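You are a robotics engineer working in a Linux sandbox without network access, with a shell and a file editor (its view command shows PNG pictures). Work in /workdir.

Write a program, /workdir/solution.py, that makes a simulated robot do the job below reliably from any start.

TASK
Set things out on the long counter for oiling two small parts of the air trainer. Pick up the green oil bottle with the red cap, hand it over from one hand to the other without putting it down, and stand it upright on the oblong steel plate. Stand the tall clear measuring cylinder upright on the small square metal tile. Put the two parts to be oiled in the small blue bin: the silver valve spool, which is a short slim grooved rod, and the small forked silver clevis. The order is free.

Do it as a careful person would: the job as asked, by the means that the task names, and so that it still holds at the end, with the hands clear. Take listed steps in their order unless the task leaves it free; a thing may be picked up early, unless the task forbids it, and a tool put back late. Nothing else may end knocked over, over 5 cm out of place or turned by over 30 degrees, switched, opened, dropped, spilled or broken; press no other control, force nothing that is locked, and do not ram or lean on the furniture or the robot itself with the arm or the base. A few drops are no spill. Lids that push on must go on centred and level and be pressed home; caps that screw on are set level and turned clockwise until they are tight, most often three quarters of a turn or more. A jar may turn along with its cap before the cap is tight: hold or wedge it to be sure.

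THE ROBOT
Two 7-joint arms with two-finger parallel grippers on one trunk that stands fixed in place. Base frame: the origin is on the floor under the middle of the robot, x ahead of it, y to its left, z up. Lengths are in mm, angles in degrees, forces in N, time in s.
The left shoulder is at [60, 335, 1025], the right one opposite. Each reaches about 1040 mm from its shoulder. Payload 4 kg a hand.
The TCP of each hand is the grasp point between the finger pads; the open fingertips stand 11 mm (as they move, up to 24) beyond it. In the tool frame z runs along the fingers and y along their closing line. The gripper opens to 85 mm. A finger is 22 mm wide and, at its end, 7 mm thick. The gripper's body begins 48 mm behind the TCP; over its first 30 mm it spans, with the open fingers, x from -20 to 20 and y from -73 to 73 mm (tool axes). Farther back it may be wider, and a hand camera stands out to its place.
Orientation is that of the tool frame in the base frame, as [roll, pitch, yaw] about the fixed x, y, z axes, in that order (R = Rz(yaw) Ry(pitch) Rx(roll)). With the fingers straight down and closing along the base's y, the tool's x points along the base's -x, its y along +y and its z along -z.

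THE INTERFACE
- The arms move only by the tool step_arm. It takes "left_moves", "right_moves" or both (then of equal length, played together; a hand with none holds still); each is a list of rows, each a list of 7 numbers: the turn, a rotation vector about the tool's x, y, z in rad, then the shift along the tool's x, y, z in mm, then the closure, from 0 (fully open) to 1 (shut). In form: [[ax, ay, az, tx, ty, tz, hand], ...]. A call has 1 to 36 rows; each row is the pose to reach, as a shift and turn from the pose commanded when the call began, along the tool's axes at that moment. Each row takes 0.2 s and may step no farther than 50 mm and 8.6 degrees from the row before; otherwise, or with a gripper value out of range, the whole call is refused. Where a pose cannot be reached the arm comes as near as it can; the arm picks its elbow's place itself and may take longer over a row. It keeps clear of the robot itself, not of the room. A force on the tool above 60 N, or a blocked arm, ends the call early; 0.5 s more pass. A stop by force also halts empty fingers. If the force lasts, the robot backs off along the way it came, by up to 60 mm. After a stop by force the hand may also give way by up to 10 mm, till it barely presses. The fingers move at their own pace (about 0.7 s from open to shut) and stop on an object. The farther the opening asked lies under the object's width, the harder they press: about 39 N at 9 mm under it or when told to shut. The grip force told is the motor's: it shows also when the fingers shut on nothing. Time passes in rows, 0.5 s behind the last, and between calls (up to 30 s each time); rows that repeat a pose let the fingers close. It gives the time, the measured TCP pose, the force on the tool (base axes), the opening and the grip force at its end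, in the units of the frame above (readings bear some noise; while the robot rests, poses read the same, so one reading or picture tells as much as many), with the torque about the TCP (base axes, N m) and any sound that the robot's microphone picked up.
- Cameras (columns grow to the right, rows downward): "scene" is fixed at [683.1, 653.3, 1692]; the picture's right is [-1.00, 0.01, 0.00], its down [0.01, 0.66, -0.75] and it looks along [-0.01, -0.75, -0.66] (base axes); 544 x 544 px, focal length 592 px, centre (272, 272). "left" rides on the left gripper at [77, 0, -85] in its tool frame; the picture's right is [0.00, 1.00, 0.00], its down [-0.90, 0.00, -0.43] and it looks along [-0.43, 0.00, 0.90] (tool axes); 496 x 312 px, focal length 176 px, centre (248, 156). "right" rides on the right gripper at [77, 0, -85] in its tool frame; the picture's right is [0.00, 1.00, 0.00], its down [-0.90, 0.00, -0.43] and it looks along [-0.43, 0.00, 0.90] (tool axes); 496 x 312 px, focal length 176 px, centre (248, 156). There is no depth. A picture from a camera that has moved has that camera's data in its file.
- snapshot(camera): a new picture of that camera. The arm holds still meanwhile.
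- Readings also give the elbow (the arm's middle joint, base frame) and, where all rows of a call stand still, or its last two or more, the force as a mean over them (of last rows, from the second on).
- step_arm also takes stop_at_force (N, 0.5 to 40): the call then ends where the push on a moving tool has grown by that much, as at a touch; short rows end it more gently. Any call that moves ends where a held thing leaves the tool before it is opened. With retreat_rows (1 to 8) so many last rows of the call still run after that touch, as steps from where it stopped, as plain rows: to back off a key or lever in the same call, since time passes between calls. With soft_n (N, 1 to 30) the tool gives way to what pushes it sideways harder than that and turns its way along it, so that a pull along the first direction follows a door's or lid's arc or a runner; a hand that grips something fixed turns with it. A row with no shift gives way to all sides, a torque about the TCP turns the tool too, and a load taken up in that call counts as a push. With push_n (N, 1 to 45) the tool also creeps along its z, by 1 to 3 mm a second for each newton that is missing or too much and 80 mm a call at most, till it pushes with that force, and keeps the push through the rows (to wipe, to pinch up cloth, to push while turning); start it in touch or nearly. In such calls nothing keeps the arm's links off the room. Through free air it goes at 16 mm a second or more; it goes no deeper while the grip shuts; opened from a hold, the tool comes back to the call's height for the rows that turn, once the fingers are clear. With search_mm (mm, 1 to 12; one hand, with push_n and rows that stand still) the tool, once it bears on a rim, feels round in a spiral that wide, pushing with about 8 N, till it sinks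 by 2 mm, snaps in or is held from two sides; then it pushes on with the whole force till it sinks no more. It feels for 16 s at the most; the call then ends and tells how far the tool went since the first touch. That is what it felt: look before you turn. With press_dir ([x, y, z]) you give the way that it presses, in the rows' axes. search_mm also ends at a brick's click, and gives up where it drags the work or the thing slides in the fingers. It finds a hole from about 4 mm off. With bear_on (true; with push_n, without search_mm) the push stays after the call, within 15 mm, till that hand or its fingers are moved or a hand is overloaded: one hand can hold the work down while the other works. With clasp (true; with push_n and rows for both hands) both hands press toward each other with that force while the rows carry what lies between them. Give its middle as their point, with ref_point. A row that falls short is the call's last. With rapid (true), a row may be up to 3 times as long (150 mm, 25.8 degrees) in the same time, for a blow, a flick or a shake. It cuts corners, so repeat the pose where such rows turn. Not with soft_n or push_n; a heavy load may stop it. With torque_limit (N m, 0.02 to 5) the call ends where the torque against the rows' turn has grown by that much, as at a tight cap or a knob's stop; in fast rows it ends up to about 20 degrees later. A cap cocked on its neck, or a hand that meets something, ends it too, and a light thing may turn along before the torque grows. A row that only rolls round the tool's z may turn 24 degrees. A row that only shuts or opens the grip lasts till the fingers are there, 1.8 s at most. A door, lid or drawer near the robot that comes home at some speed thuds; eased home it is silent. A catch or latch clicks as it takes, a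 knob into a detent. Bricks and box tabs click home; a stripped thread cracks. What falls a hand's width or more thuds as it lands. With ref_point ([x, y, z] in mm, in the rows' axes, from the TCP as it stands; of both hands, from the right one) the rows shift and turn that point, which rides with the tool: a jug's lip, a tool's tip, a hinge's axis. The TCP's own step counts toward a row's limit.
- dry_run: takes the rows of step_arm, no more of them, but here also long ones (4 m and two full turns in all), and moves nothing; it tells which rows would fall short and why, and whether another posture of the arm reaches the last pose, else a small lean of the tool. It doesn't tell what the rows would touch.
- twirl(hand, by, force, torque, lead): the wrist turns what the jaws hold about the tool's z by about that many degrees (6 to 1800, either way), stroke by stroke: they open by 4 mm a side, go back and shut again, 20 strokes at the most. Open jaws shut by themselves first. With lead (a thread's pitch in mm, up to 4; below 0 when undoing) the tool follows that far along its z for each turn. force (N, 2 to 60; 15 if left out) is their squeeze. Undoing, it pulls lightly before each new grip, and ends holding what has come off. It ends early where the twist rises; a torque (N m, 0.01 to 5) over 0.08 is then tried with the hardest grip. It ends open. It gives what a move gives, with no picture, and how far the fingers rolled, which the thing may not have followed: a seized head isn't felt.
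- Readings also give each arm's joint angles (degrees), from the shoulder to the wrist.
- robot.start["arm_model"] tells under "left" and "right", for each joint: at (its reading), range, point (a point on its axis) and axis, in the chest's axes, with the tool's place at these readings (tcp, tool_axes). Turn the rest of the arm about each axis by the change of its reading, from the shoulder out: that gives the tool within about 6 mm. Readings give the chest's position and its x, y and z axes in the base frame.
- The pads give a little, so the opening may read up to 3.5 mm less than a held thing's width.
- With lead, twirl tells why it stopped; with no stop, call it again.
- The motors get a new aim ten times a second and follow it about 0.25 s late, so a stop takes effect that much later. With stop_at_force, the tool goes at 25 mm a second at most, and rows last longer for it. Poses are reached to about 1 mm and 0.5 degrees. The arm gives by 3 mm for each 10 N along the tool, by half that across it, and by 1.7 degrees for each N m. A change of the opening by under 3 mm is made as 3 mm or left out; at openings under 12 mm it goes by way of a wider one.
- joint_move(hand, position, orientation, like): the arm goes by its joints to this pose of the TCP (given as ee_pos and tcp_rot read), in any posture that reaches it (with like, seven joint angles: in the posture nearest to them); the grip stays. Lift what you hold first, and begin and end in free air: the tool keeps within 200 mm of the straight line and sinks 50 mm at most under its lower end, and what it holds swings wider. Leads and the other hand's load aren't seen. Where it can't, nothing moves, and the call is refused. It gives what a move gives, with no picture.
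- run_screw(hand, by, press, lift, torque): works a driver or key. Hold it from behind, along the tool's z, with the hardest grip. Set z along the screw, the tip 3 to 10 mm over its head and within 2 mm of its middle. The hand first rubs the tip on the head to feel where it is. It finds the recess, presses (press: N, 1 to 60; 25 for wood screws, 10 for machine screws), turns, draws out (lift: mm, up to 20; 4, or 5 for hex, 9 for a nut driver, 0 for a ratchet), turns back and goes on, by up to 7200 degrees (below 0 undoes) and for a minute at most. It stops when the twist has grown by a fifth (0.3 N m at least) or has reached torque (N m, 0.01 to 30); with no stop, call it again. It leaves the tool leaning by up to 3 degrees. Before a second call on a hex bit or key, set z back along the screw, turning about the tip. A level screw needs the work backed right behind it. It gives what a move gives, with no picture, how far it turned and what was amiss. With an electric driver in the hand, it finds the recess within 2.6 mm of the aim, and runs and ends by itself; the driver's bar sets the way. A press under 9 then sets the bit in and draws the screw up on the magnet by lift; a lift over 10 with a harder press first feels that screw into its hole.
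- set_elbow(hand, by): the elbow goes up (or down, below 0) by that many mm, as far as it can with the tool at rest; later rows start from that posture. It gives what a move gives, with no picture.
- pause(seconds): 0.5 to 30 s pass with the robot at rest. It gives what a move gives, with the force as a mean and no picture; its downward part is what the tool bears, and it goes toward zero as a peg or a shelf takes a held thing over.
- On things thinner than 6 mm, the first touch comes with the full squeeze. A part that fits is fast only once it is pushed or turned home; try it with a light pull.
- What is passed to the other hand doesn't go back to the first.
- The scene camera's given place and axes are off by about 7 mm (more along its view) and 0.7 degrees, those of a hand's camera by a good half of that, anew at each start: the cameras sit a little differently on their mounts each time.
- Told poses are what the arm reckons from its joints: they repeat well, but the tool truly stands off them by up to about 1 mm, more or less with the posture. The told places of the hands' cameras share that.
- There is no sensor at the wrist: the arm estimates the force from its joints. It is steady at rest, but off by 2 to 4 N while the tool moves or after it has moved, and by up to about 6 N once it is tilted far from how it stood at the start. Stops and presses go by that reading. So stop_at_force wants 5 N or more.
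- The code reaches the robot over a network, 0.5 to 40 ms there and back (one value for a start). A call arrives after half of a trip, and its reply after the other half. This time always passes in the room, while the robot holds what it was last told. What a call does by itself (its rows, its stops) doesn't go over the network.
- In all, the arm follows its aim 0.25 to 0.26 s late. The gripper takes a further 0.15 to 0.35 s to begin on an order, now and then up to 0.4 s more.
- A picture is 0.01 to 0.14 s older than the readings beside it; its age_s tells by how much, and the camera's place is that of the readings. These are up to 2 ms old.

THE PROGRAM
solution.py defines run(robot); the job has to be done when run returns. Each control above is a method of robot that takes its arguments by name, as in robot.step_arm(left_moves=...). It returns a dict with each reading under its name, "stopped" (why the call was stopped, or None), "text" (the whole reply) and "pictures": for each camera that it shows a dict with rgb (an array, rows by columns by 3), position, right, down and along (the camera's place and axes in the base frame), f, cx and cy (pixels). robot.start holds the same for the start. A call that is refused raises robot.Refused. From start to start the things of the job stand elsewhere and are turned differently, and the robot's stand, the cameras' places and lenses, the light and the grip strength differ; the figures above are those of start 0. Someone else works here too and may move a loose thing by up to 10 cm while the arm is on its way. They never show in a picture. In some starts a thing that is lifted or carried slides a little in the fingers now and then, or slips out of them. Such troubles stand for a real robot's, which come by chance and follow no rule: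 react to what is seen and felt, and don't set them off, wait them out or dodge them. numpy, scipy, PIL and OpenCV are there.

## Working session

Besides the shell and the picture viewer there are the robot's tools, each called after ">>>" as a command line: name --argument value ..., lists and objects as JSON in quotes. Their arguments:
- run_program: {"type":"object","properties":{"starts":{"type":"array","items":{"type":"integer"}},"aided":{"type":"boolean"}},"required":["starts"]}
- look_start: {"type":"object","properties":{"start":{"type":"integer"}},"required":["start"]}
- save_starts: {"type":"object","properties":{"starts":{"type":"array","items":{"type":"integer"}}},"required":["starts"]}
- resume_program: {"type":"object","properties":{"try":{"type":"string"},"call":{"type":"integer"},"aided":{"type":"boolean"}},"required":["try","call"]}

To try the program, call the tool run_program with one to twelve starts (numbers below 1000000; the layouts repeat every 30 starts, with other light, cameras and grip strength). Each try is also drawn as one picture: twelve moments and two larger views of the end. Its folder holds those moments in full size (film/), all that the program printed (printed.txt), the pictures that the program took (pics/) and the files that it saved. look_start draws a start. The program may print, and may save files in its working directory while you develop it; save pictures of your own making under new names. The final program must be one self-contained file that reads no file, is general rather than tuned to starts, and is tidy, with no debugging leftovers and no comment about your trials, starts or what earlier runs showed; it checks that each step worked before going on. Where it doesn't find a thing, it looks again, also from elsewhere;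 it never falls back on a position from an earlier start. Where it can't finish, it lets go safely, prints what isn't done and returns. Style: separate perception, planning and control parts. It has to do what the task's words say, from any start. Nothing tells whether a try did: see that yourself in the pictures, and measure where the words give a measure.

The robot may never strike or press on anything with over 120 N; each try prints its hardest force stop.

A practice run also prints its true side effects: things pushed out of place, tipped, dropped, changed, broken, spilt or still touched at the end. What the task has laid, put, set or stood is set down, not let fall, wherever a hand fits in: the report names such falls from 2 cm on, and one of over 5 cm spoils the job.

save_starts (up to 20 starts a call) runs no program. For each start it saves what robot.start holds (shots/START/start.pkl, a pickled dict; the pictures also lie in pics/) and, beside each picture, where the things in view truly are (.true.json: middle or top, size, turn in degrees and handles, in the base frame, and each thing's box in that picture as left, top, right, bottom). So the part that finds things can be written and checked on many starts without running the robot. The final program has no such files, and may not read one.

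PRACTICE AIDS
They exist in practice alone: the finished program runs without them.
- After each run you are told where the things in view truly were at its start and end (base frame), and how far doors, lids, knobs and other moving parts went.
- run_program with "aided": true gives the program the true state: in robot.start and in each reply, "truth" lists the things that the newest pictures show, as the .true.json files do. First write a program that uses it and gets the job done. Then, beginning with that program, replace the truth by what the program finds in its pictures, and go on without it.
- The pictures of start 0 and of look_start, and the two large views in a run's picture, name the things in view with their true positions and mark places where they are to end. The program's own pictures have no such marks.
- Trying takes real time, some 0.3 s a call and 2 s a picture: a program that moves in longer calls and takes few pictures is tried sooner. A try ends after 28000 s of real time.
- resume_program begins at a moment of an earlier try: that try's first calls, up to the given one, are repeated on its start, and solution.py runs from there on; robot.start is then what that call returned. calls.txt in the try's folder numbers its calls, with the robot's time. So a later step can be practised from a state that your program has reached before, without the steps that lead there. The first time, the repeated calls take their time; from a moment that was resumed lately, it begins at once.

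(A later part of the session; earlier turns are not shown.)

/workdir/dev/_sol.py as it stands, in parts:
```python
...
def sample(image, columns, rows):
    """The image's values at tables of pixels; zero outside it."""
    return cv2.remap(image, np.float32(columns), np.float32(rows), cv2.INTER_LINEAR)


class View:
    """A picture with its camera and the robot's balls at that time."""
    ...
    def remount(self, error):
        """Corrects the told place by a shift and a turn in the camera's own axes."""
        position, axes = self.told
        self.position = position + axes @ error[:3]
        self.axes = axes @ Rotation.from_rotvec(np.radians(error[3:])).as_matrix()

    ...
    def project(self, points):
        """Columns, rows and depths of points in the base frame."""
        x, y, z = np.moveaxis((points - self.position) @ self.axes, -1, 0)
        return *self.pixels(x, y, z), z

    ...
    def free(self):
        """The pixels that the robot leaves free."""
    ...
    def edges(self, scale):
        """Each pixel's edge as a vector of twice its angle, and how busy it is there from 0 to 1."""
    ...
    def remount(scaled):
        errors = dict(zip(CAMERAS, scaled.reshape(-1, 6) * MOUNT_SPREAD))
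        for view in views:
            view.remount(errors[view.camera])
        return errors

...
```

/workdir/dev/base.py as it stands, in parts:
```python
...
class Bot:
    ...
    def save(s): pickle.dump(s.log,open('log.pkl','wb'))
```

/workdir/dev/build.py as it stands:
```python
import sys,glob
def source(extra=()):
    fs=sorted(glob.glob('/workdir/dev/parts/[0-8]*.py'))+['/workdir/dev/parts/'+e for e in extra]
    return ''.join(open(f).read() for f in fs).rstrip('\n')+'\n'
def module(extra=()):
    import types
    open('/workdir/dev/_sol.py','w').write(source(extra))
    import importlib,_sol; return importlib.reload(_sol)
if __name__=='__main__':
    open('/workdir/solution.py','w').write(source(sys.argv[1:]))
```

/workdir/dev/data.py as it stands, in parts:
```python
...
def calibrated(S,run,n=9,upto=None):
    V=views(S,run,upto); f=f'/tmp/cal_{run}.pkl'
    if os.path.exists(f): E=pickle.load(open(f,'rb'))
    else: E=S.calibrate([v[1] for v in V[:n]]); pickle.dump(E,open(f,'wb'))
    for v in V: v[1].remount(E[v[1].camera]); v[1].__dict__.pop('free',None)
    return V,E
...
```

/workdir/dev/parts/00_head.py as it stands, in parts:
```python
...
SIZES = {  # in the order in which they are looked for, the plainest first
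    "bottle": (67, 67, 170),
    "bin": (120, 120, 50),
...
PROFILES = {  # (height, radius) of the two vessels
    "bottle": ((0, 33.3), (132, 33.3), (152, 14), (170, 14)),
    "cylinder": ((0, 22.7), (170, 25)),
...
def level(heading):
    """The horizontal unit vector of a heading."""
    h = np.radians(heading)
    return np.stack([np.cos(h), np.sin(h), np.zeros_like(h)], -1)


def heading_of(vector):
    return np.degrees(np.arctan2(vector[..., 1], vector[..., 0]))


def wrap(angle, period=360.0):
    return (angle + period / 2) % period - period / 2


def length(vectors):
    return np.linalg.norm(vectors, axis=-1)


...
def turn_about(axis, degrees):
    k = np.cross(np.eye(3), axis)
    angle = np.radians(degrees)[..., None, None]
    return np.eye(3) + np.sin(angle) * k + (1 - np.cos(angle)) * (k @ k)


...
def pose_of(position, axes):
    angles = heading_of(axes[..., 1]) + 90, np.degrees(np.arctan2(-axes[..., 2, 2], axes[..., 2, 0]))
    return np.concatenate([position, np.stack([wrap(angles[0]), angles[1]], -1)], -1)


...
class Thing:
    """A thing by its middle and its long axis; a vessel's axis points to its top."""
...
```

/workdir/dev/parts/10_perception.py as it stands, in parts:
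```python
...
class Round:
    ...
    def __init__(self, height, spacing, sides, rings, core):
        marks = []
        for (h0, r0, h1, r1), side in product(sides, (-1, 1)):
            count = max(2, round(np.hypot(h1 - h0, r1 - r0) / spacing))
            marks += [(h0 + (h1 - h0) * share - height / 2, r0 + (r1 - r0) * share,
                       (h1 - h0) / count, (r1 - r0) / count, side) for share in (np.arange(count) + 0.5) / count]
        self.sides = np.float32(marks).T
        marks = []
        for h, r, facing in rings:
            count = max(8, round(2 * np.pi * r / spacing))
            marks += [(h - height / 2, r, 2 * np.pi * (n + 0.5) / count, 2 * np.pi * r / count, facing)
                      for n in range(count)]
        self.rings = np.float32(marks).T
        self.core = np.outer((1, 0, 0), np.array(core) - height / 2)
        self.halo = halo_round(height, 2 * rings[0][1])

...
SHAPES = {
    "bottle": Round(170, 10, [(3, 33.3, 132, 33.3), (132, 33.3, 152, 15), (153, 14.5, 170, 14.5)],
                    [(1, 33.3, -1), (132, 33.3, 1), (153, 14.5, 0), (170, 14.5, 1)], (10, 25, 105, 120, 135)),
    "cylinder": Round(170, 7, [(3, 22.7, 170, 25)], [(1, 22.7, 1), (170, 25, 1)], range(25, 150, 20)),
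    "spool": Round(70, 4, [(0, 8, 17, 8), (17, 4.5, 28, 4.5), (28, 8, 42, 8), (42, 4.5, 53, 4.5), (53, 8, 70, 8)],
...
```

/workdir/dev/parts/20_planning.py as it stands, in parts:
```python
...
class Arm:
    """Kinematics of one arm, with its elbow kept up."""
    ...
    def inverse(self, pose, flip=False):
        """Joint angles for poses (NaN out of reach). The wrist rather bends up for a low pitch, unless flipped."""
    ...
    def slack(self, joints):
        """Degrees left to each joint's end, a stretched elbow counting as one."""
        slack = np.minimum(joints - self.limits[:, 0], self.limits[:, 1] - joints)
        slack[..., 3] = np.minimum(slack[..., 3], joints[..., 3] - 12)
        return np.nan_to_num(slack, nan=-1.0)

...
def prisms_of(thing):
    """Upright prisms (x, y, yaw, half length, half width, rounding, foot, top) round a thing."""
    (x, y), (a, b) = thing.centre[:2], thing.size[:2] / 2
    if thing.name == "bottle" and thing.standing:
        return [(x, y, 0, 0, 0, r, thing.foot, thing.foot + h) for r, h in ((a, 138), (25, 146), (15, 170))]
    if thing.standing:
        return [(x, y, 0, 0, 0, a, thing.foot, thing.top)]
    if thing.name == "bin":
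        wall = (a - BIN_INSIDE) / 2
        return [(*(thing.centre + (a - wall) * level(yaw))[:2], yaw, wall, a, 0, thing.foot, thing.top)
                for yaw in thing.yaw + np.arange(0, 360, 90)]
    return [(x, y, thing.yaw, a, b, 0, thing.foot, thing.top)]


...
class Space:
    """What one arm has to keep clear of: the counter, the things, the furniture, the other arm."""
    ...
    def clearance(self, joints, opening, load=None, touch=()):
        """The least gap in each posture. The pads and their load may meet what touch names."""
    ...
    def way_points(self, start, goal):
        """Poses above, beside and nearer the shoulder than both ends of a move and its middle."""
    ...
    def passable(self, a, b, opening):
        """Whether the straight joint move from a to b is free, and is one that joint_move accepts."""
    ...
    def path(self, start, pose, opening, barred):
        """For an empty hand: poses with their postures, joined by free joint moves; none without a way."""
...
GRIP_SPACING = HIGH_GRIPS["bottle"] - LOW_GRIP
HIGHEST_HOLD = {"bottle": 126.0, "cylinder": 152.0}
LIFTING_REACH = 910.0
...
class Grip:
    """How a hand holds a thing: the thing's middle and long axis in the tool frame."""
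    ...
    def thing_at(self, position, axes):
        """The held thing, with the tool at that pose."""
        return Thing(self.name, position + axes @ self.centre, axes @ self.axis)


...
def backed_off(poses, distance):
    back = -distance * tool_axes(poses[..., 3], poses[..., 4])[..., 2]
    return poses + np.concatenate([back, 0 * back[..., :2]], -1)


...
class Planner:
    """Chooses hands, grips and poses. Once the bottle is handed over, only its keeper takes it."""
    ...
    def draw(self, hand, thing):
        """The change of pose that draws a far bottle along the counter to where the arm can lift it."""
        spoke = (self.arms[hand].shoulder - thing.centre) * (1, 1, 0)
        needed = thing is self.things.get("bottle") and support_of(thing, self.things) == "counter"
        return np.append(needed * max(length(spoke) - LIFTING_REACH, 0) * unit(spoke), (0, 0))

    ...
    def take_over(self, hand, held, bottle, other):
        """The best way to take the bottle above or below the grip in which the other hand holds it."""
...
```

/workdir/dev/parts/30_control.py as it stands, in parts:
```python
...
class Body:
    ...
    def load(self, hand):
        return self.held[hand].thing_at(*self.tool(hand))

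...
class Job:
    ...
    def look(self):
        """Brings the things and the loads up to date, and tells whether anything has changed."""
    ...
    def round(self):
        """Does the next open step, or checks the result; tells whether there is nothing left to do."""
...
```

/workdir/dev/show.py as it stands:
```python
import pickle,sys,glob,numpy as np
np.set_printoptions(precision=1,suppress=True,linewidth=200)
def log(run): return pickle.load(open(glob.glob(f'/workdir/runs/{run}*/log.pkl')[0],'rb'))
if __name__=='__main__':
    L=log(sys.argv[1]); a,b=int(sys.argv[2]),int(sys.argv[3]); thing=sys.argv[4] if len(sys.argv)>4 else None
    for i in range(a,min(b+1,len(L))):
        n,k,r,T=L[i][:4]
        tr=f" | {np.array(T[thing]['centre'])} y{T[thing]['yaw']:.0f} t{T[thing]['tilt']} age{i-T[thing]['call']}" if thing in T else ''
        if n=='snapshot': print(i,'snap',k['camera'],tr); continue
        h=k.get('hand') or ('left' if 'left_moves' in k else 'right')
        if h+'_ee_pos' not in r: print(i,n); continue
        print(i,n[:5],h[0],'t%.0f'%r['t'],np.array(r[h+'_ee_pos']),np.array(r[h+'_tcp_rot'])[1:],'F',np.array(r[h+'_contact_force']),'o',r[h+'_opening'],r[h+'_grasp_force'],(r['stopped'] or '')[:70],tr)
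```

>>> run_program --starts '[0]' --aided true

```text
start 0: the program ran to its end; ended at 317 s after 271 calls; force stops 0; side effects: none; picture: runs/007_start0/film.png
truly, at the start (base frame, mm): air tool oil can middle [477.0, -425.0, 985.0], turned 146.0 degrees; steel slide plate middle [858.0, -147.0, 906.0], turned -132.0 degrees; measuring cylinder middle [646.0, -442.0, 985.0], turned 151.0 degrees; polished metal tile middle [902.0, 62.0, 904.0], turned -130.0 degrees; valve spool middle [827.0, 270.0, 983.0], turned -90.0 degrees; bin blue top [473.0, 41.0, 903.0], turned 14.0 degrees; rod clevis middle [540.0, -170.0, 910.0], turned -34.0 degrees; parts bin middle [473.0, 41.0, 925.0], turned 14.0 degrees; power supply box middle [823.0, 271.0, 937.0], turned -98.0 degrees
truly, at the end (base frame, mm): air tool oil can middle [857.0, -146.0, 997.0], turned 92.0 degrees; steel slide plate middle [858.0, -147.0, 906.0], turned -132.0 degrees; measuring cylinder middle [901.0, 63.0, 994.0], turned -151.0 degrees; polished metal tile middle [902.0, 62.0, 904.0], turned -130.0 degrees; valve spool middle [449.0, 32.0, 911.0], turned -76.0 degrees; bin blue top [473.0, 41.0, 903.0], turned 14.0 degrees; rod clevis middle [491.0, 39.0, 913.0], turned -31.0 degrees; relay box stop button middle [703.0, 475.0, 1108.0], slid to -0.0 (shut 0.0, open 5.0); relay box start button middle [703.0, 530.0, 1108.0], slid to -0.0 (shut 0.0, open 5.0); relay box power switch middle [709.0, 610.0, 1148.0], turned to 0.0 degrees (shut 0.0, open 90.0)
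truly, parts that move: counter reset button slides from 0 (shut) to 5 (open) mm: -0 at the start, -0 to -0 on the way, -0 at the end; relay box stop button slides from 0 (shut) to 5 (open) mm: -0 at the start, -0 to -0 on the way, -0 at the end; relay box start button slides from 0 (shut) to 5 (open) mm: -0 at the start, -0 to -0 on the way, -0 at the end; relay box power switch turns from 0 (shut) to 90 (open) degrees: 0 at the start, 0 to 0 on the way, 0 at the end; fourth cupboard right door turns from 0 (shut) to 100 (open) degrees: 0 at the start, 0 to 0 on the way, 0 at the end; fourth cupboard left door turns from 0 (shut) to 100 (open) degrees: 0 at the start, 0 to 0 on the way, 0 at the end
17 bottle l 18 
  call 40 WRONG bottle [-0.5  1.1  4.4] tilt 0
Trying again: the right hand has no free way.
Trying again: the right hand has no free way.
  call 66 WRONG valve [2.6 4.2 1. ] tilt 0
  call 95 moved supply [-4.1  4.6  0. ]
130 cylinder r 30 
  call 178 moved supply [ 9.1 -4.   0. ]
  call 178 WRONG supply [ 6.6 -0.8  0.5] tilt 0
  call 189 moved bottle [-2.1  6.6  0. ]
189 clevis l 34 
  call 204 moved valve [ 0.  -6.4  0. ]
229 spool l -0 
calls 272 looks 56 cpu 77
```

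View /workdir/runs/007_start0/film.png

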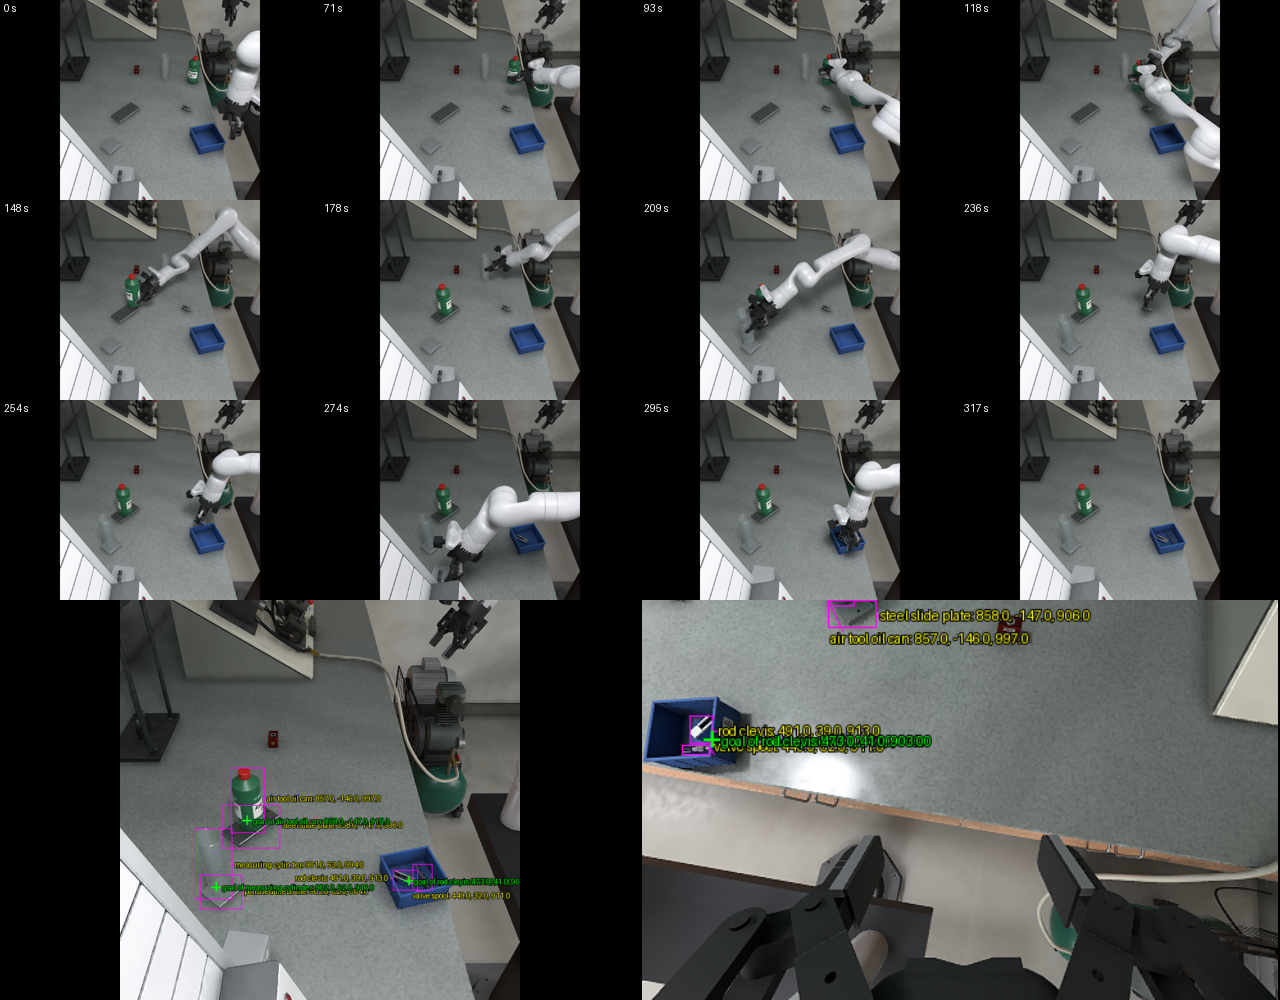

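```bash
cd /workdir/dev; python3 show.py 007_start0 18 130 bottle | grep -v "snap [sl]" | cut -c1-200
```

```text
18 joint l t67 [ 370.6  126.7 1169.6] [-45.5 -44.4] F [ 1.7 -1.3 -1.5] o 85.1 0.1   | [ 477. -425.  985.] y146 t0 age0
21 snap right  | [ 477. -425.  985.] y146 t0 age0
22 joint l t71 [ 496.8 -251.8 1066.4] [-62.8 -58.1] F [ 0.1 -1.7 -0.5] o 85.1 0.1   | [ 477. -425.  985.] y146 t0 age0
25 snap right  | [ 477. -425.  985.] y146 t0 age0
26 joint l t73 [ 438.3 -354.4 1019.8] [-68.  -61.2] F [ 1.5 -0.9  1. ] o 85.1 0.1   | [ 477. -425.  985.] y146 t0 age0
29 snap right  | [ 477. -425.  985.] y146 t0 age0
30 step_ l t76 [ 460.5 -394.9 1001.3] [-68.  -61.1] F [ 0.3 -1.1 -1.6] o 85.1 0.1   | [ 477. -425.  985.] y146 t0 age0
33 snap right  | [ 477. -425.  985.] y146 t0 age0
34 step_ l t78 [ 476.1 -423.1  987.8] [-68.  -60.6] F [ 2.2 -1.4 -2.2] o 85.1 0.1   | [ 477. -425.  985.] y146 t0 age0
35 step_ l t80 [ 477.1 -423.2  987.4] [-68.  -60.6] F [ 2.  -1.7 -2.9] o 72.5 0.0   | [ 477. -425.  985.] y146 t0 age0
36 step_ l t82 [ 476.4 -423.6  988. ] [-68.1 -60.6] F [ 0.1 -2.5 -1.9] o 67.3 38.9   | [ 477. -425.  985.] y146 t0 age0
37 step_ l t83 [ 477. -423. 1015.] [-67.9 -60.6] F [ 2.3 -2.  -8.4] o 67.3 38.5   | [ 478. -425. 1012.] y146 t0 age0
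40 snap right  | [ 478. -425. 1012.] y146 t0 age0
41 step_ l t87 [ 512.3 -369.4 1035.5] [-66.6 -77.3] F [ 1.  -2.2 -8.1] o 67.3 38.7   | [ 513. -371. 1032.] y130 t1 age0
44 snap right  | [ 514. -370. 1033.] y130 t2 age0
45 step_ l t89 [ 521.2 -358.5 1033.7] [-67.5 -79.8] F [-0.1 -2.7 -7. ] o 67.3 38.6   | [ 521. -360. 1031.] y127 t1 age0
48 snap right  | [ 521. -360. 1030.] y127 t1 age0
51 snap right  | [ 521. -360. 1031.] y127 t1 age0
54 snap right  | [ 521. -360. 1031.] y127 t1 age0
55 step_ l t96 [ 572.1 -305.9 1033.8] [-67.4 -80. ] F [ 1.2 -2.4 -5.5] o 67.3 39.3   | [ 572. -308. 1030.] y127 t1 age0
58 snap right  | [ 572. -308. 1030.] y127 t1 age0
59 step_ l t98 [ 579.4 -299.3 1033.9] [-66.9 -80.2] F [-0.1 -2.4 -6.1] o 67.3 38.9   | [ 580. -301. 1031.] y127 t1 age0
62 snap right  | [ 580. -301. 1031.] y127 t1 age0
63 joint r t104 [ 525.3 -361.  1189.9] [-70.   -4.1] F [ 1.1 -0.5 -1.4] o 85.1 0.0   | [ 580. -301. 1031.] y127 t1 age0
66 snap right  | [ 580. -301. 1031.] y127 t1 age0
67 joint r t110 [ 537.1 -400.4 1208.5] [-76.9  10.3] F [ 2.1  0.4 -2.3] o 85.1 0.1   | [ 580. -301. 1031.] y127 t1 age0
70 snap right  | [ 580. -301. 1031.] y127 t1 age0
71 joint r t112 [ 556.4 -387.7 1123.8] [-70.7  34.2] F [ 3.   0.  -1.6] o 85.1 0.0   | [ 580. -301. 1031.] y127 t1 age0
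74 snap right  | [ 580. -301. 1031.] y127 t1 age0
75 joint r t114 [ 524.8 -361.5 1010.1] [-72.3  48.3] F [ 1.6  1.3 -2. ] o 85.1 0.1   | [ 580. -301. 1031.] y127 t1 age0
78 snap right  | [ 580. -301. 1031.] y127 t1 age0
79 step_ r t118 [ 556.7 -325.8  994.1] [-71.5  47.9] F [0.8 0.  0. ] o 85.1 0.1   | [ 580. -301. 1031.] y127 t1 age0
82 snap right  | [ 580. -301. 1031.] y127 t1 age0
83 step_ r t120 [ 579.6 -302.4  980.2] [-72.2  47.7] F [ 1.1  1.2 -1.6] o 85.1 0.0   | [ 580. -301. 1031.] y127 t1 age0
84 step_ r t122 [ 579.5 -302.6  980.4] [-72.2  47.7] F [ 1.9  1.2 -2.1] o 72.2 0.1   | [ 580. -301. 1031.] y127 t1 age0
85 step_ r t124 [ 579.  -302.2  980.5] [-72.2  47.7] F [-1.4  3.7 -1.9] o 68.1 38.8   | [ 581. -301. 1031.] y127 t1 age0
86 step_ l t125 [ 579.8 -299.  1034.7] [-66.7 -80.7] F [ 0.1 -3.4  0.2] o 85.1 0.0   | [ 582. -301. 1030.] y126 t1 age0
87 step_ l t127 [ 566.8 -222.4 1067.6] [-67.1 -79.4] F [ 0.2 -4.8 -1.7] o 85.1 0.0   | [ 582. -301. 1030.] y126 t1 age0
90 snap right  | [ 582. -301. 1030.] y126 t1 age0
91 joint l t133 [ 378.6  248.  1308.6] [-35.2 -14.8] F [ 2.5 -2.5 -0.5] o 85.1 0.0   | [ 582. -301. 1030.] y126 t1 age0
92 joint l t136 [ 359.8  379.8 1230.3] [-34.8 -15. ] F [ 2.8 -0.6 -2.1] o 85.1 0.0   | [ 582. -301. 1030.] y126 t1 age0
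95 snap right  | [ 582. -301. 1030.] y126 t1 age0
96 step_ r t139 [ 649.2 -263.1  983.7] [-72.1  39.8] F [ 1.4 -0.2 -5.6] o 68.1 38.5   | [ 651. -262. 1034.] y118 t1 age0
99 snap right  | [ 651. -262. 1034.] y118 t1 age0
100 step_ r t143 [ 721.9 -222.3  986.2] [-72.8  37.8] F [ 1.6  0.6 -5.3] o 68.1 39.1   | [ 724. -222. 1036.] y117 t2 age0
103 snap right  | [ 723. -222. 1037.] y117 t2 age0
104 step_ r t145 [ 783.3 -187.9  984.6] [-72.3  37. ] F [ 2.  -0.1 -5.7] o 68.1 38.8   | [ 786. -187. 1035.] y115 t1 age0
107 snap right  | [ 785. -187. 1035.] y115 t1 age0
108 step_ r t148 [ 810.8 -171.7  985.9] [-72.6  37.5] F [ 0.6 -0.7 -5.6] o 68.1 39.0   | [ 812. -171. 1036.] y115 t1 age0
111 snap right  | [ 812. -171. 1036.] y115 t1 age0
112 step_ r t150 [ 837.1 -158.4  982.7] [-72.1  22.4] F [ 0.8  0.2 -7.1] o 68.1 38.7   | [ 840. -158. 1033.] y101 t1 age0
115 snap right  | [ 840. -157. 1033.] y101 t1 age0
116 step_ r t153 [ 853.6 -146.4  983.2] [-71.2  11.7] F [ 1.7 -0.1 -7.5] o 68.1 38.6   | [ 857. -147. 1033.] y91 t1 age0
119 snap right  | [ 857. -147. 1034.] y91 t1 age0
120 step_ r t155 [ 854.  -145.6  983.1] [-71.1  13.6] F [ 1.4 -0.7 -6.4] o 68.1 39.3   | [ 858. -145. 1033.] y92 t0 age0
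123 snap right  | [ 858. -145. 1033.] y92 t0 age0
124 step_ r t158 [ 854.  -146.6  952.3] [-71.   13.6] F [ 1.9  0.1 -6.3] o 68.1 38.3   | [ 858. -146. 1003.] y92 t0 age0
125 step_ r t161 [ 854.3 -146.6  947. ] [-71.2  13.4] F [ 2.6  1.3 -3.3] o 68.1 38.8 stopped in row 12 (right hand): the force on the tool changed by as mu  | [ 858. -146.  997.] y92 t0 age0
126 step_ r t162 [ 854.3 -146.6  947. ] [-71.3  11.9] F [ 2.   0.7 -2.1] o 85.1 0.0   | [ 857. -146.  997.] y92 t0 age0
127 step_ r t165 [ 775.  -165.   973.9] [-71.2  13.3] F [ 1.5  0.  -0.7] o 84.7 0.0   | [ 857. -146.  997.] y92 t0 age0
130 snap right  | [ 857. -146.  997.] y92 t0 age0
```

```bash
cd /workdir/dev; export OMP_NUM_THREADS=1 OPENBLAS_NUM_THREADS=1; cat > looks.py <<'E'
"""replay of logged looks"""
import show,pickle,glob,numpy as np
from scipy.spatial.transform import Rotation as R
class Run:
    def __init__(s,S,run):
        s.S=S; s.name=run; s.dir=glob.glob(f'/workdir/runs/{run}')[0]; s.L=pickle.load(open(s.dir+'/log.pkl','rb')); s.looks=pickle.load(open(s.dir+'/looks.pkl','rb'))
        st=s.L[0][2]; s.arms={h:S.Arm(st['arm_model'][h],np.array(st['chest position'])) for h in S.HANDS}; s.mounts=s.looks[0]['mounts'] if s.looks else {}
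    def reading(s,call):
        while 'left_ee_pos' not in s.L[call][2]: call-=1
        return s.L[call][2]
    def joints(s,call,h): return np.array(s.reading(call)[h+'_joint angles'])
    def tool(s,call,h):
        r=s.reading(call); return np.array(r[h+'_ee_pos']),R.from_euler('xyz',r[h+'_tcp_rot'],degrees=True).as_matrix()
    def balls(s,call,h,load=None): return np.vstack(s.arms[h].balls(s.joints(call,h),min(85,s.reading(call)[h+'_opening']),load))
    def view(s,call):
        n,k,r,T=s.L[call]; v=s.S.View(k['camera'],r['pictures'][k['camera']],np.vstack([s.balls(call,h) for h in s.S.HANDS])); v.remount(s.mounts.get(k['camera'],np.zeros(6))); return v
    def views(s,look): return [s.view(c) for c in range(look['call']-3,look['call'])]
    def look_at(s,call): return [l for l in s.looks if l['call']-1<=call][-1]
    def things(s,look,key='before'): return {n:s.S.Thing(*t) for n,t in look[key].items()}
    def held(s,look,key='held'): return {h:s.S.Grip(*g) for h,g in look[key].items()}
    def truth(s,call,age=3):
        S=s.S; return {n:S.Thing(n,np.array(t['centre'],float),S.UP if n in S.PROFILES and t['tilt']<60 else S.level(float(t['yaw']))) for n,t in s.L[call][3].items() if call-t['call']<age}
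E
cat > /tmp/a.py <<'E'
import sys; sys.path.insert(0,'/workdir/dev')
import build,looks,data,numpy as np,cv2
from PIL import Image
S=build.module(); R=looks.Run(S,'007_start0'); out=[]
for call,h in ((40,'left'),(99,'right')):
    lk=R.look_at(call); V=R.views(lk); t=R.truth(call)['bottle']
    v=[v for v in V if v.camera==h][0]; out.append(data.draw(S,v,[t],3)[:,300:1200])
for lk in R.looks:
    for h,g in R.held(lk,'held_after').items():
        if g.name in S.PROFILES:
            c=lk['call']-1; t=R.truth(c)[g.name]; pos,ax=R.tool(c,h); print(c,g.name,(g.thing_at(pos,ax).centre-t.centre)@S.turn_about(S.UP,S.pose_of(pos,ax)[3]),'%.1f %.1f'%(g.height,g.upright_pitch))
Image.fromarray(np.hstack(out)).save('/workdir/dev/m0.png')
E
python3 /tmp/a.py
```

```text
40 bottle [-1.2  0.1  4.4] 83.7 23.6
44 bottle [-0.3 -1.5  3.3] 84.1 22.4
48 bottle [-0.8  0.5  4.6] 84.1 22.4
51 bottle [-0.8  0.5  3.6] 84.1 22.4
54 bottle [-0.   0.5  3.8] 83.9 23.1
58 bottle [-0.7  0.5  4.9] 83.9 23.1
62 bottle [-0.4 -0.3  4. ] 83.9 23.1
66 bottle [-0.4 -0.2  4.2] 83.9 23.1
70 bottle [-0.4 -0.2  4.1] 83.9 23.1
74 bottle [-0.4 -0.2  4.3] 83.9 23.1
78 bottle [-0.4 -0.2  4.2] 83.9 23.1
82 bottle [ 0.  -0.2  0.2] 87.7 21.4
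90 bottle [-1.6  0.6  2.1] 32.4 16.9
95 bottle [-1.6  0.6  2.2] 32.4 16.9
99 bottle [-0.8  0.4 -0.2] 34.9 17.2
103 bottle [-0.4  0.3 -0.7] 34.9 17.2
107 bottle [-0.8  0.4 -0.3] 34.9 17.2
111 bottle [-0.2  0.5  3.2] 31.7 18.4
115 bottle [-0.6 -0.2  2. ] 32.7 18.8
119 bottle [0.3 1.  1.5] 32.7 18.8
123 bottle [-1.3  0.5  3. ] 32.1 18.8
150 cylinder [ 0.8  0.5 -0.7] 95.9 31.1
154 cylinder [ 0.5  0.5 -1. ] 95.9 31.1
158 cylinder [ 0.9  0.4 -1.1] 95.9 31.1
162 cylinder [ 0.6  0.6 -0.7] 95.9 31.1
166 cylinder [ 1.   0.7 -0.7] 95.9 31.1
170 cylinder [ 0.9 -0.4 -1. ] 95.9 31.1
174 cylinder [ 1.1  0.2 -1.4] 95.9 31.1
178 cylinder [-0.4  0.5 -0.6] 96.0 32.0
182 cylinder [-0.6  0.5 -0.9] 96.0 32.0
```

View /workdir/dev/m0.png

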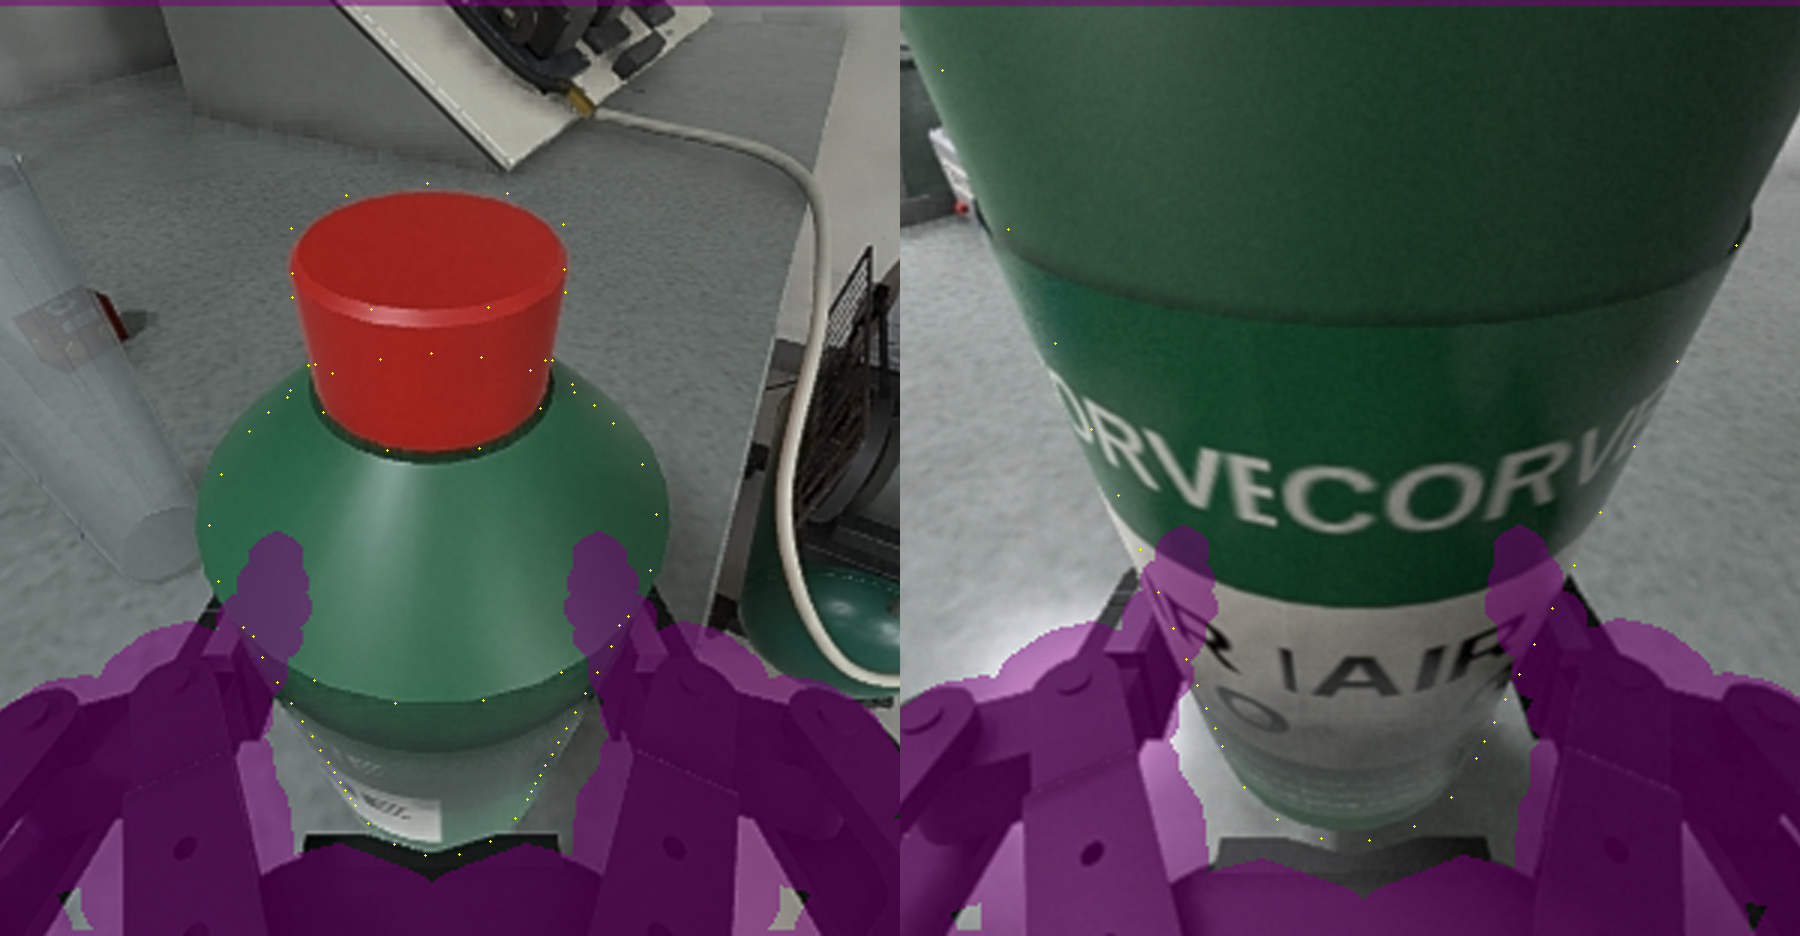

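```bash
cd /workdir/dev; export OMP_NUM_THREADS=1 OPENBLAS_NUM_THREADS=1; cat > t_profile.py <<'E'
import build,data,numpy as np,cv2,sys
from PIL import Image
S=build.module()
runs=['005_start0','005_start1']+[f'006_start{i}' for i in range(3,11)]
out=[]
for name in ('bottle','cylinder'):
    H=np.arange(-4,176,.5); Rr=np.arange(8,40,.25); acc=np.zeros((3,len(H),len(Rr))); cnt=acc*0+1e-6
    for run in runs:
        V,E=data.calibrated(S,run); last=None
        for i,v,T,rd in V:
            t=T.get(name)
            if not t or i-t['call']>1 or t['tilt']>0 or v.camera=='scene': continue
            c=np.array(t['centre'],float)
            if S.length(v.position-c)>330 or abs(c[2]-985)>12.5: continue
            e=v.edges(1)[0]*v.free[...,None]; fr=np.float32(v.free); to=S.heading_of(v.position-c); d=S.length((v.position-c)[:2])
            h,r=np.meshgrid(H,Rr,indexing='ij')
            def ev(p,tan):
                a=np.stack(v.project(p)[:2],-1); b=np.stack(v.project(p+tan*.1)[:2],-1)-a; dx,dy=b[...,0],b[...,1]
                s=S.sample(e,a[...,0],a[...,1]); return (s[...,0]*(dy*dy-dx*dx)-2*s[...,1]*dx*dy)/(dx*dx+dy*dy+1e-12),S.sample(fr,a[...,0],a[...,1])
            for ang in range(0,360,15):
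                k=0 if abs(S.wrap(ang))<70 else 1
                x,w=ev(c+(h-85)[...,None]*S.UP+r[...,None]*S.level(to+ang),S.level(to+ang+90)); acc[k]+=x; cnt[k]+=w
            for s in (-1,1):
                x,w=ev(c+(h-85)[...,None]*S.UP+r[...,None]*S.level(to+s*np.degrees(np.arccos(r/d))),S.UP); acc[2]+=x; cnt[2]+=w
    m=acc/cnt
    from scipy.ndimage import maximum_filter
    for k in range(2):
        pk=np.argwhere((m[k]==maximum_filter(m[k],(9,13)))&(m[k]>.15)); print(name,['front','back'][k],[(H[i],Rr[j],round(m[k,i,j],2)) for i,j in sorted(pk,key=lambda p:-m[k,p[0],p[1]])[:10]].__repr__().replace('np.float64',''))
    print(name,'side',[(H[i],Rr[m[2,i].argmax()],round(m[2,i].max(),2)) for i in range(8,len(H),24)].__repr__().replace('np.float64',''))
    out+=[cv2.resize(np.clip(x[::-1]*400+40,0,255).astype('u1'),None,fx=1.5,fy=3) for x in m]
Image.fromarray(np.hstack(out)).save('m0.png')
E
time python3 t_profile.py
```

```text
bottle front [((153.0), (14.25), (0.93)), ((2.0), (33.75), (0.78)), ((136.0), (34.25), (0.77)), ((45.0), (34.75), (0.75)), ((92.0), (35.0), (0.71)), ((167.5), (10.25), (0.54)), ((170.0), (13.25), (0.51)), ((109.5), (34.75), (0.5)), ((100.5), (34.5), (0.46)), ((24.0), (35.75), (0.46))]
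bottle back [((169.5), (13.25), (0.8)), ((135.5), (33.75), (0.51)), ((152.5), (14.25), (0.22)), ((106.0), (34.0), (0.19)), ((109.5), (33.75), (0.19)), ((148.5), (19.25), (0.18)), ((125.0), (34.0), (0.18)), ((102.5), (34.25), (0.18)), ((117.0), (34.75), (0.16))]
bottle side [((0.0), (34.25), (0.55)), ((12.0), (34.25), (0.52)), ((24.0), (34.0), (0.53)), ((36.0), (34.25), (0.64)), ((48.0), (35.0), (0.69)), ((60.0), (34.75), (0.57)), ((72.0), (33.25), (0.61)), ((84.0), (35.0), (0.5)), ((96.0), (33.25), (0.56)), ((108.0), (33.75), (0.7)), ((120.0), (33.75), (0.55)), ((132.0), (34.0), (0.79)), ((144.0), (32.75), (0.26)), ((156.0), (14.25), (0.66)), ((168.0), (14.25), (0.77))]
cylinder front [((3.5), (24.0), (0.43)), ((170.5), (25.25), (0.42)), ((-4.0), (30.25), (0.2)), ((-2.0), (35.75), (0.19)), ((1.5), (36.5), (0.19)), ((30.0), (27.0), (0.18)), ((149.5), (12.75), (0.15))]
cylinder back [((170.5), (24.25), (0.41)), ((1.0), (22.5), (0.24)), ((9.5), (24.75), (0.17)), ((14.0), (24.75), (0.17)), ((22.0), (23.25), (0.15)), ((20.0), (25.0), (0.15))]
cylinder side [((0.0), (22.5), (0.35)), ((12.0), (24.25), (0.47)), ((24.0), (23.0), (0.44)), ((36.0), (23.25), (0.44)), ((48.0), (23.5), (0.45)), ((60.0), (23.5), (0.46)), ((72.0), (23.5), (0.46)), ((84.0), (24.0), (0.43)), ((96.0), (24.0), (0.42)), ((108.0), (24.5), (0.39)), ((120.0), (24.5), (0.34)), ((132.0), (22.5), (0.35)), ((144.0), (23.5), (0.25)), ((156.0), (21.75), (0.29)), ((168.0), (24.75), (0.25))]
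real	0m21.389s
user	0m19.150s
sys	0m1.900s
```

View /workdir/dev/m0.png

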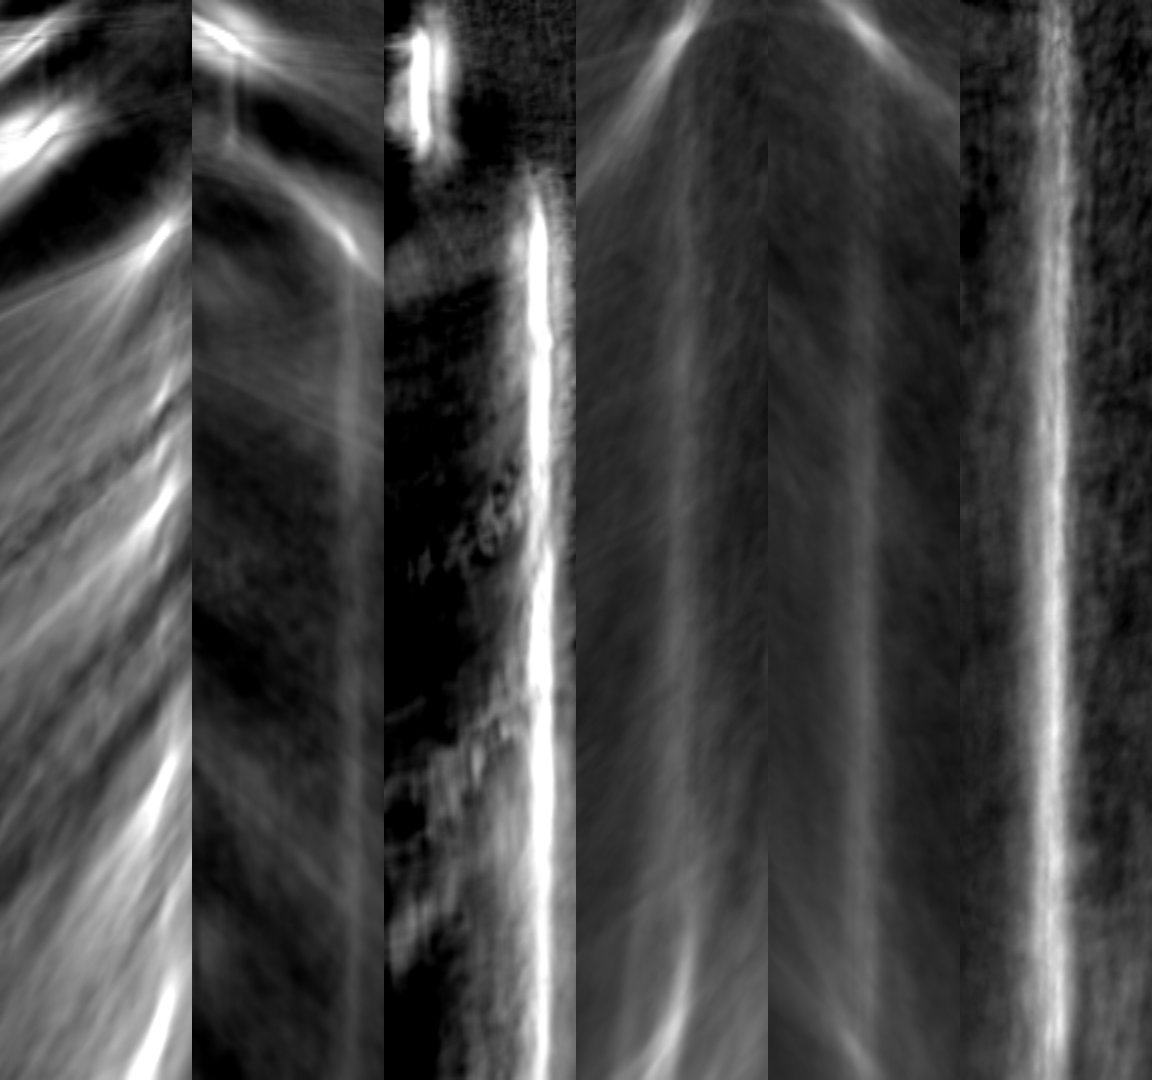

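```bash
cd /workdir/dev; cat > ed.py <<'E'
def edit(p,*pairs):
    p='/workdir/dev/parts/'+p if not p.startswith('/') else p
    s=open(p).read()
    for a,b in pairs:
        assert s.count(a)==1,(p,s.count(a),a); s=s.replace(a,b)
    open(p,'w').write(s)
E
python3 - <<'E'
from ed import edit
edit('00_head.py',('"bottle": (67, 67, 170)','"bottle": (68, 68, 170)'),('((0, 33.3), (132, 33.3), (152, 14), (170, 14))','((0, 34), (136, 34), (153, 14.3), (170, 14.3))'))
edit('10_perception.py',('''[(3, 33.3, 132, 33.3), (132, 33.3, 152, 15), (153, 14.5, 170, 14.5)],
                    [(1, 33.3, -1), (132, 33.3, 1), (153, 14.5, 0), (170, 14.5, 1)], (10, 25, 105, 120, 135)),''',
'''[(3, 34, 136, 34), (136, 34, 152, 15.5), (153, 14.3, 169, 14.3)],
                    [(2, 33.7, -1), (45, 34.4, 0), (92, 34.4, 0), (136, 34, 1), (153, 14.3, 0), (169.5, 13.4, 1)],
                    (10, 25, 105, 120, 135)),'''),("[(3, 22.7, 170, 25)], [(1, 22.7, 1), (170, 25, 1)]","[(3, 22.8, 170, 24.8)], [(1.5, 23, 1), (170.3, 24.7, 1)]"),("count = max(8, round(2 * np.pi","count = max(12, round(2 * np.pi"))
edit('20_planning.py',("((a, 138), (25, 146), (15, 170))","((a, 141), (25, 149), (15, 170))"),('"bottle": 126.0','"bottle": 130.0'))
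E
export OMP_NUM_THREADS=1 OPENBLAS_NUM_THREADS=1; cat > /tmp/a.py <<'E'
import sys,time; sys.path.insert(0,'/workdir/dev')
import build,looks,data,numpy as np,cv2
S=build.module(); R=looks.Run(S,'007_start0')
lk=R.look_at(48); T=R.things(lk,'after'); g=R.held(lk,'held_after')['left']; P=S.Planner(R.arms,T)
c=P.take_over('right',g,g.thing_at(*R.tool(48,'left')),R.balls(48,'left')); door=S.backed_off(c.pose,85); print(c.score,door)
sp=S.Space(R.arms['right'],T,R.balls(48,'left',g)); q0=R.joints(48,'right'); q1=sp.arm.inverse(door); print(q0,q1,sp.clearance(np.array([q0,q1]),85))
t=time.time(); print(sp.path(q0,door,85,[]),time.time()-t)
vias=sp.way_points(q0,q1); N=np.vstack([sp.arm.inverse(vias),sp.arm.inverse(vias,True)]); ok=(sp.arm.slack(N).min(-1)>5)&(abs(N[:,4])<125); N=N[ok]; N=N[sp.clearance(N,85)>18]; print(len(N))
a=[n for n in N if sp.passable(n,q1,85)]; b=[n for n in N if sp.passable(q0,n,85)]; print(len(a),len(b)); print(np.array(a)[:8]); print(np.array(b)[:8])
E
python3 /tmp/a.py
```

```text
8.982137066130573 [ 495.2 -436.7 1010.    71.4   18. ]
[-59.1 -11.    1.1  92.8 -32.6  85.6  69. ] [-48.5  44.    0.   90.9 123.9 -96.8 -38.2] [62.8 42.1]
[] 0.9799289703369141
67
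10 57
[[ -69.8   11.7    0.    86.2  121.   -44.9 -107.2]
 [ -77.9   -4.7    0.   104.   117.6  -51.3 -100.4]
 [ -77.9   -5.3    0.    95.3  123.4  -56.  -110.2]
 [ -95.9   -5.2    0.    98.9  121.3  -54.  -106.5]
 [ -59.9   -5.2    0.    98.9  121.3  -54.  -106.5]
 [ -48.4   44.     0.    91.   123.8  -96.7  -38.2]
 [ -48.4   39.5    0.    88.7  122.9 -100.4  -43.9]
 [ -48.4   34.9    0.    84.5  121.3 -105.1  -51.5]]
[[-60.3 -11.    0.   92.7 -32.8  85.7  69.1]
 [-76.6 -20.6   0.   98.8 -35.4  97.7  80.4]
 [-60.3  -9.5   0.   82.3 -32.8  93.2  64.2]
 [-76.6 -18.7   0.   88.3 -36.4 104.6  75.2]
 [-60.3  -6.2   0.   67.7 -33.6 102.6  58. ]
 [-30.4 -15.3   0.   74.2  -0.   86.    0. ]
 [-30.4 -25.8   0.   78.8  -0.   91.9   0. ]
 [-30.4  -8.8   0.   53.8  -0.   99.9   0. ]]
```

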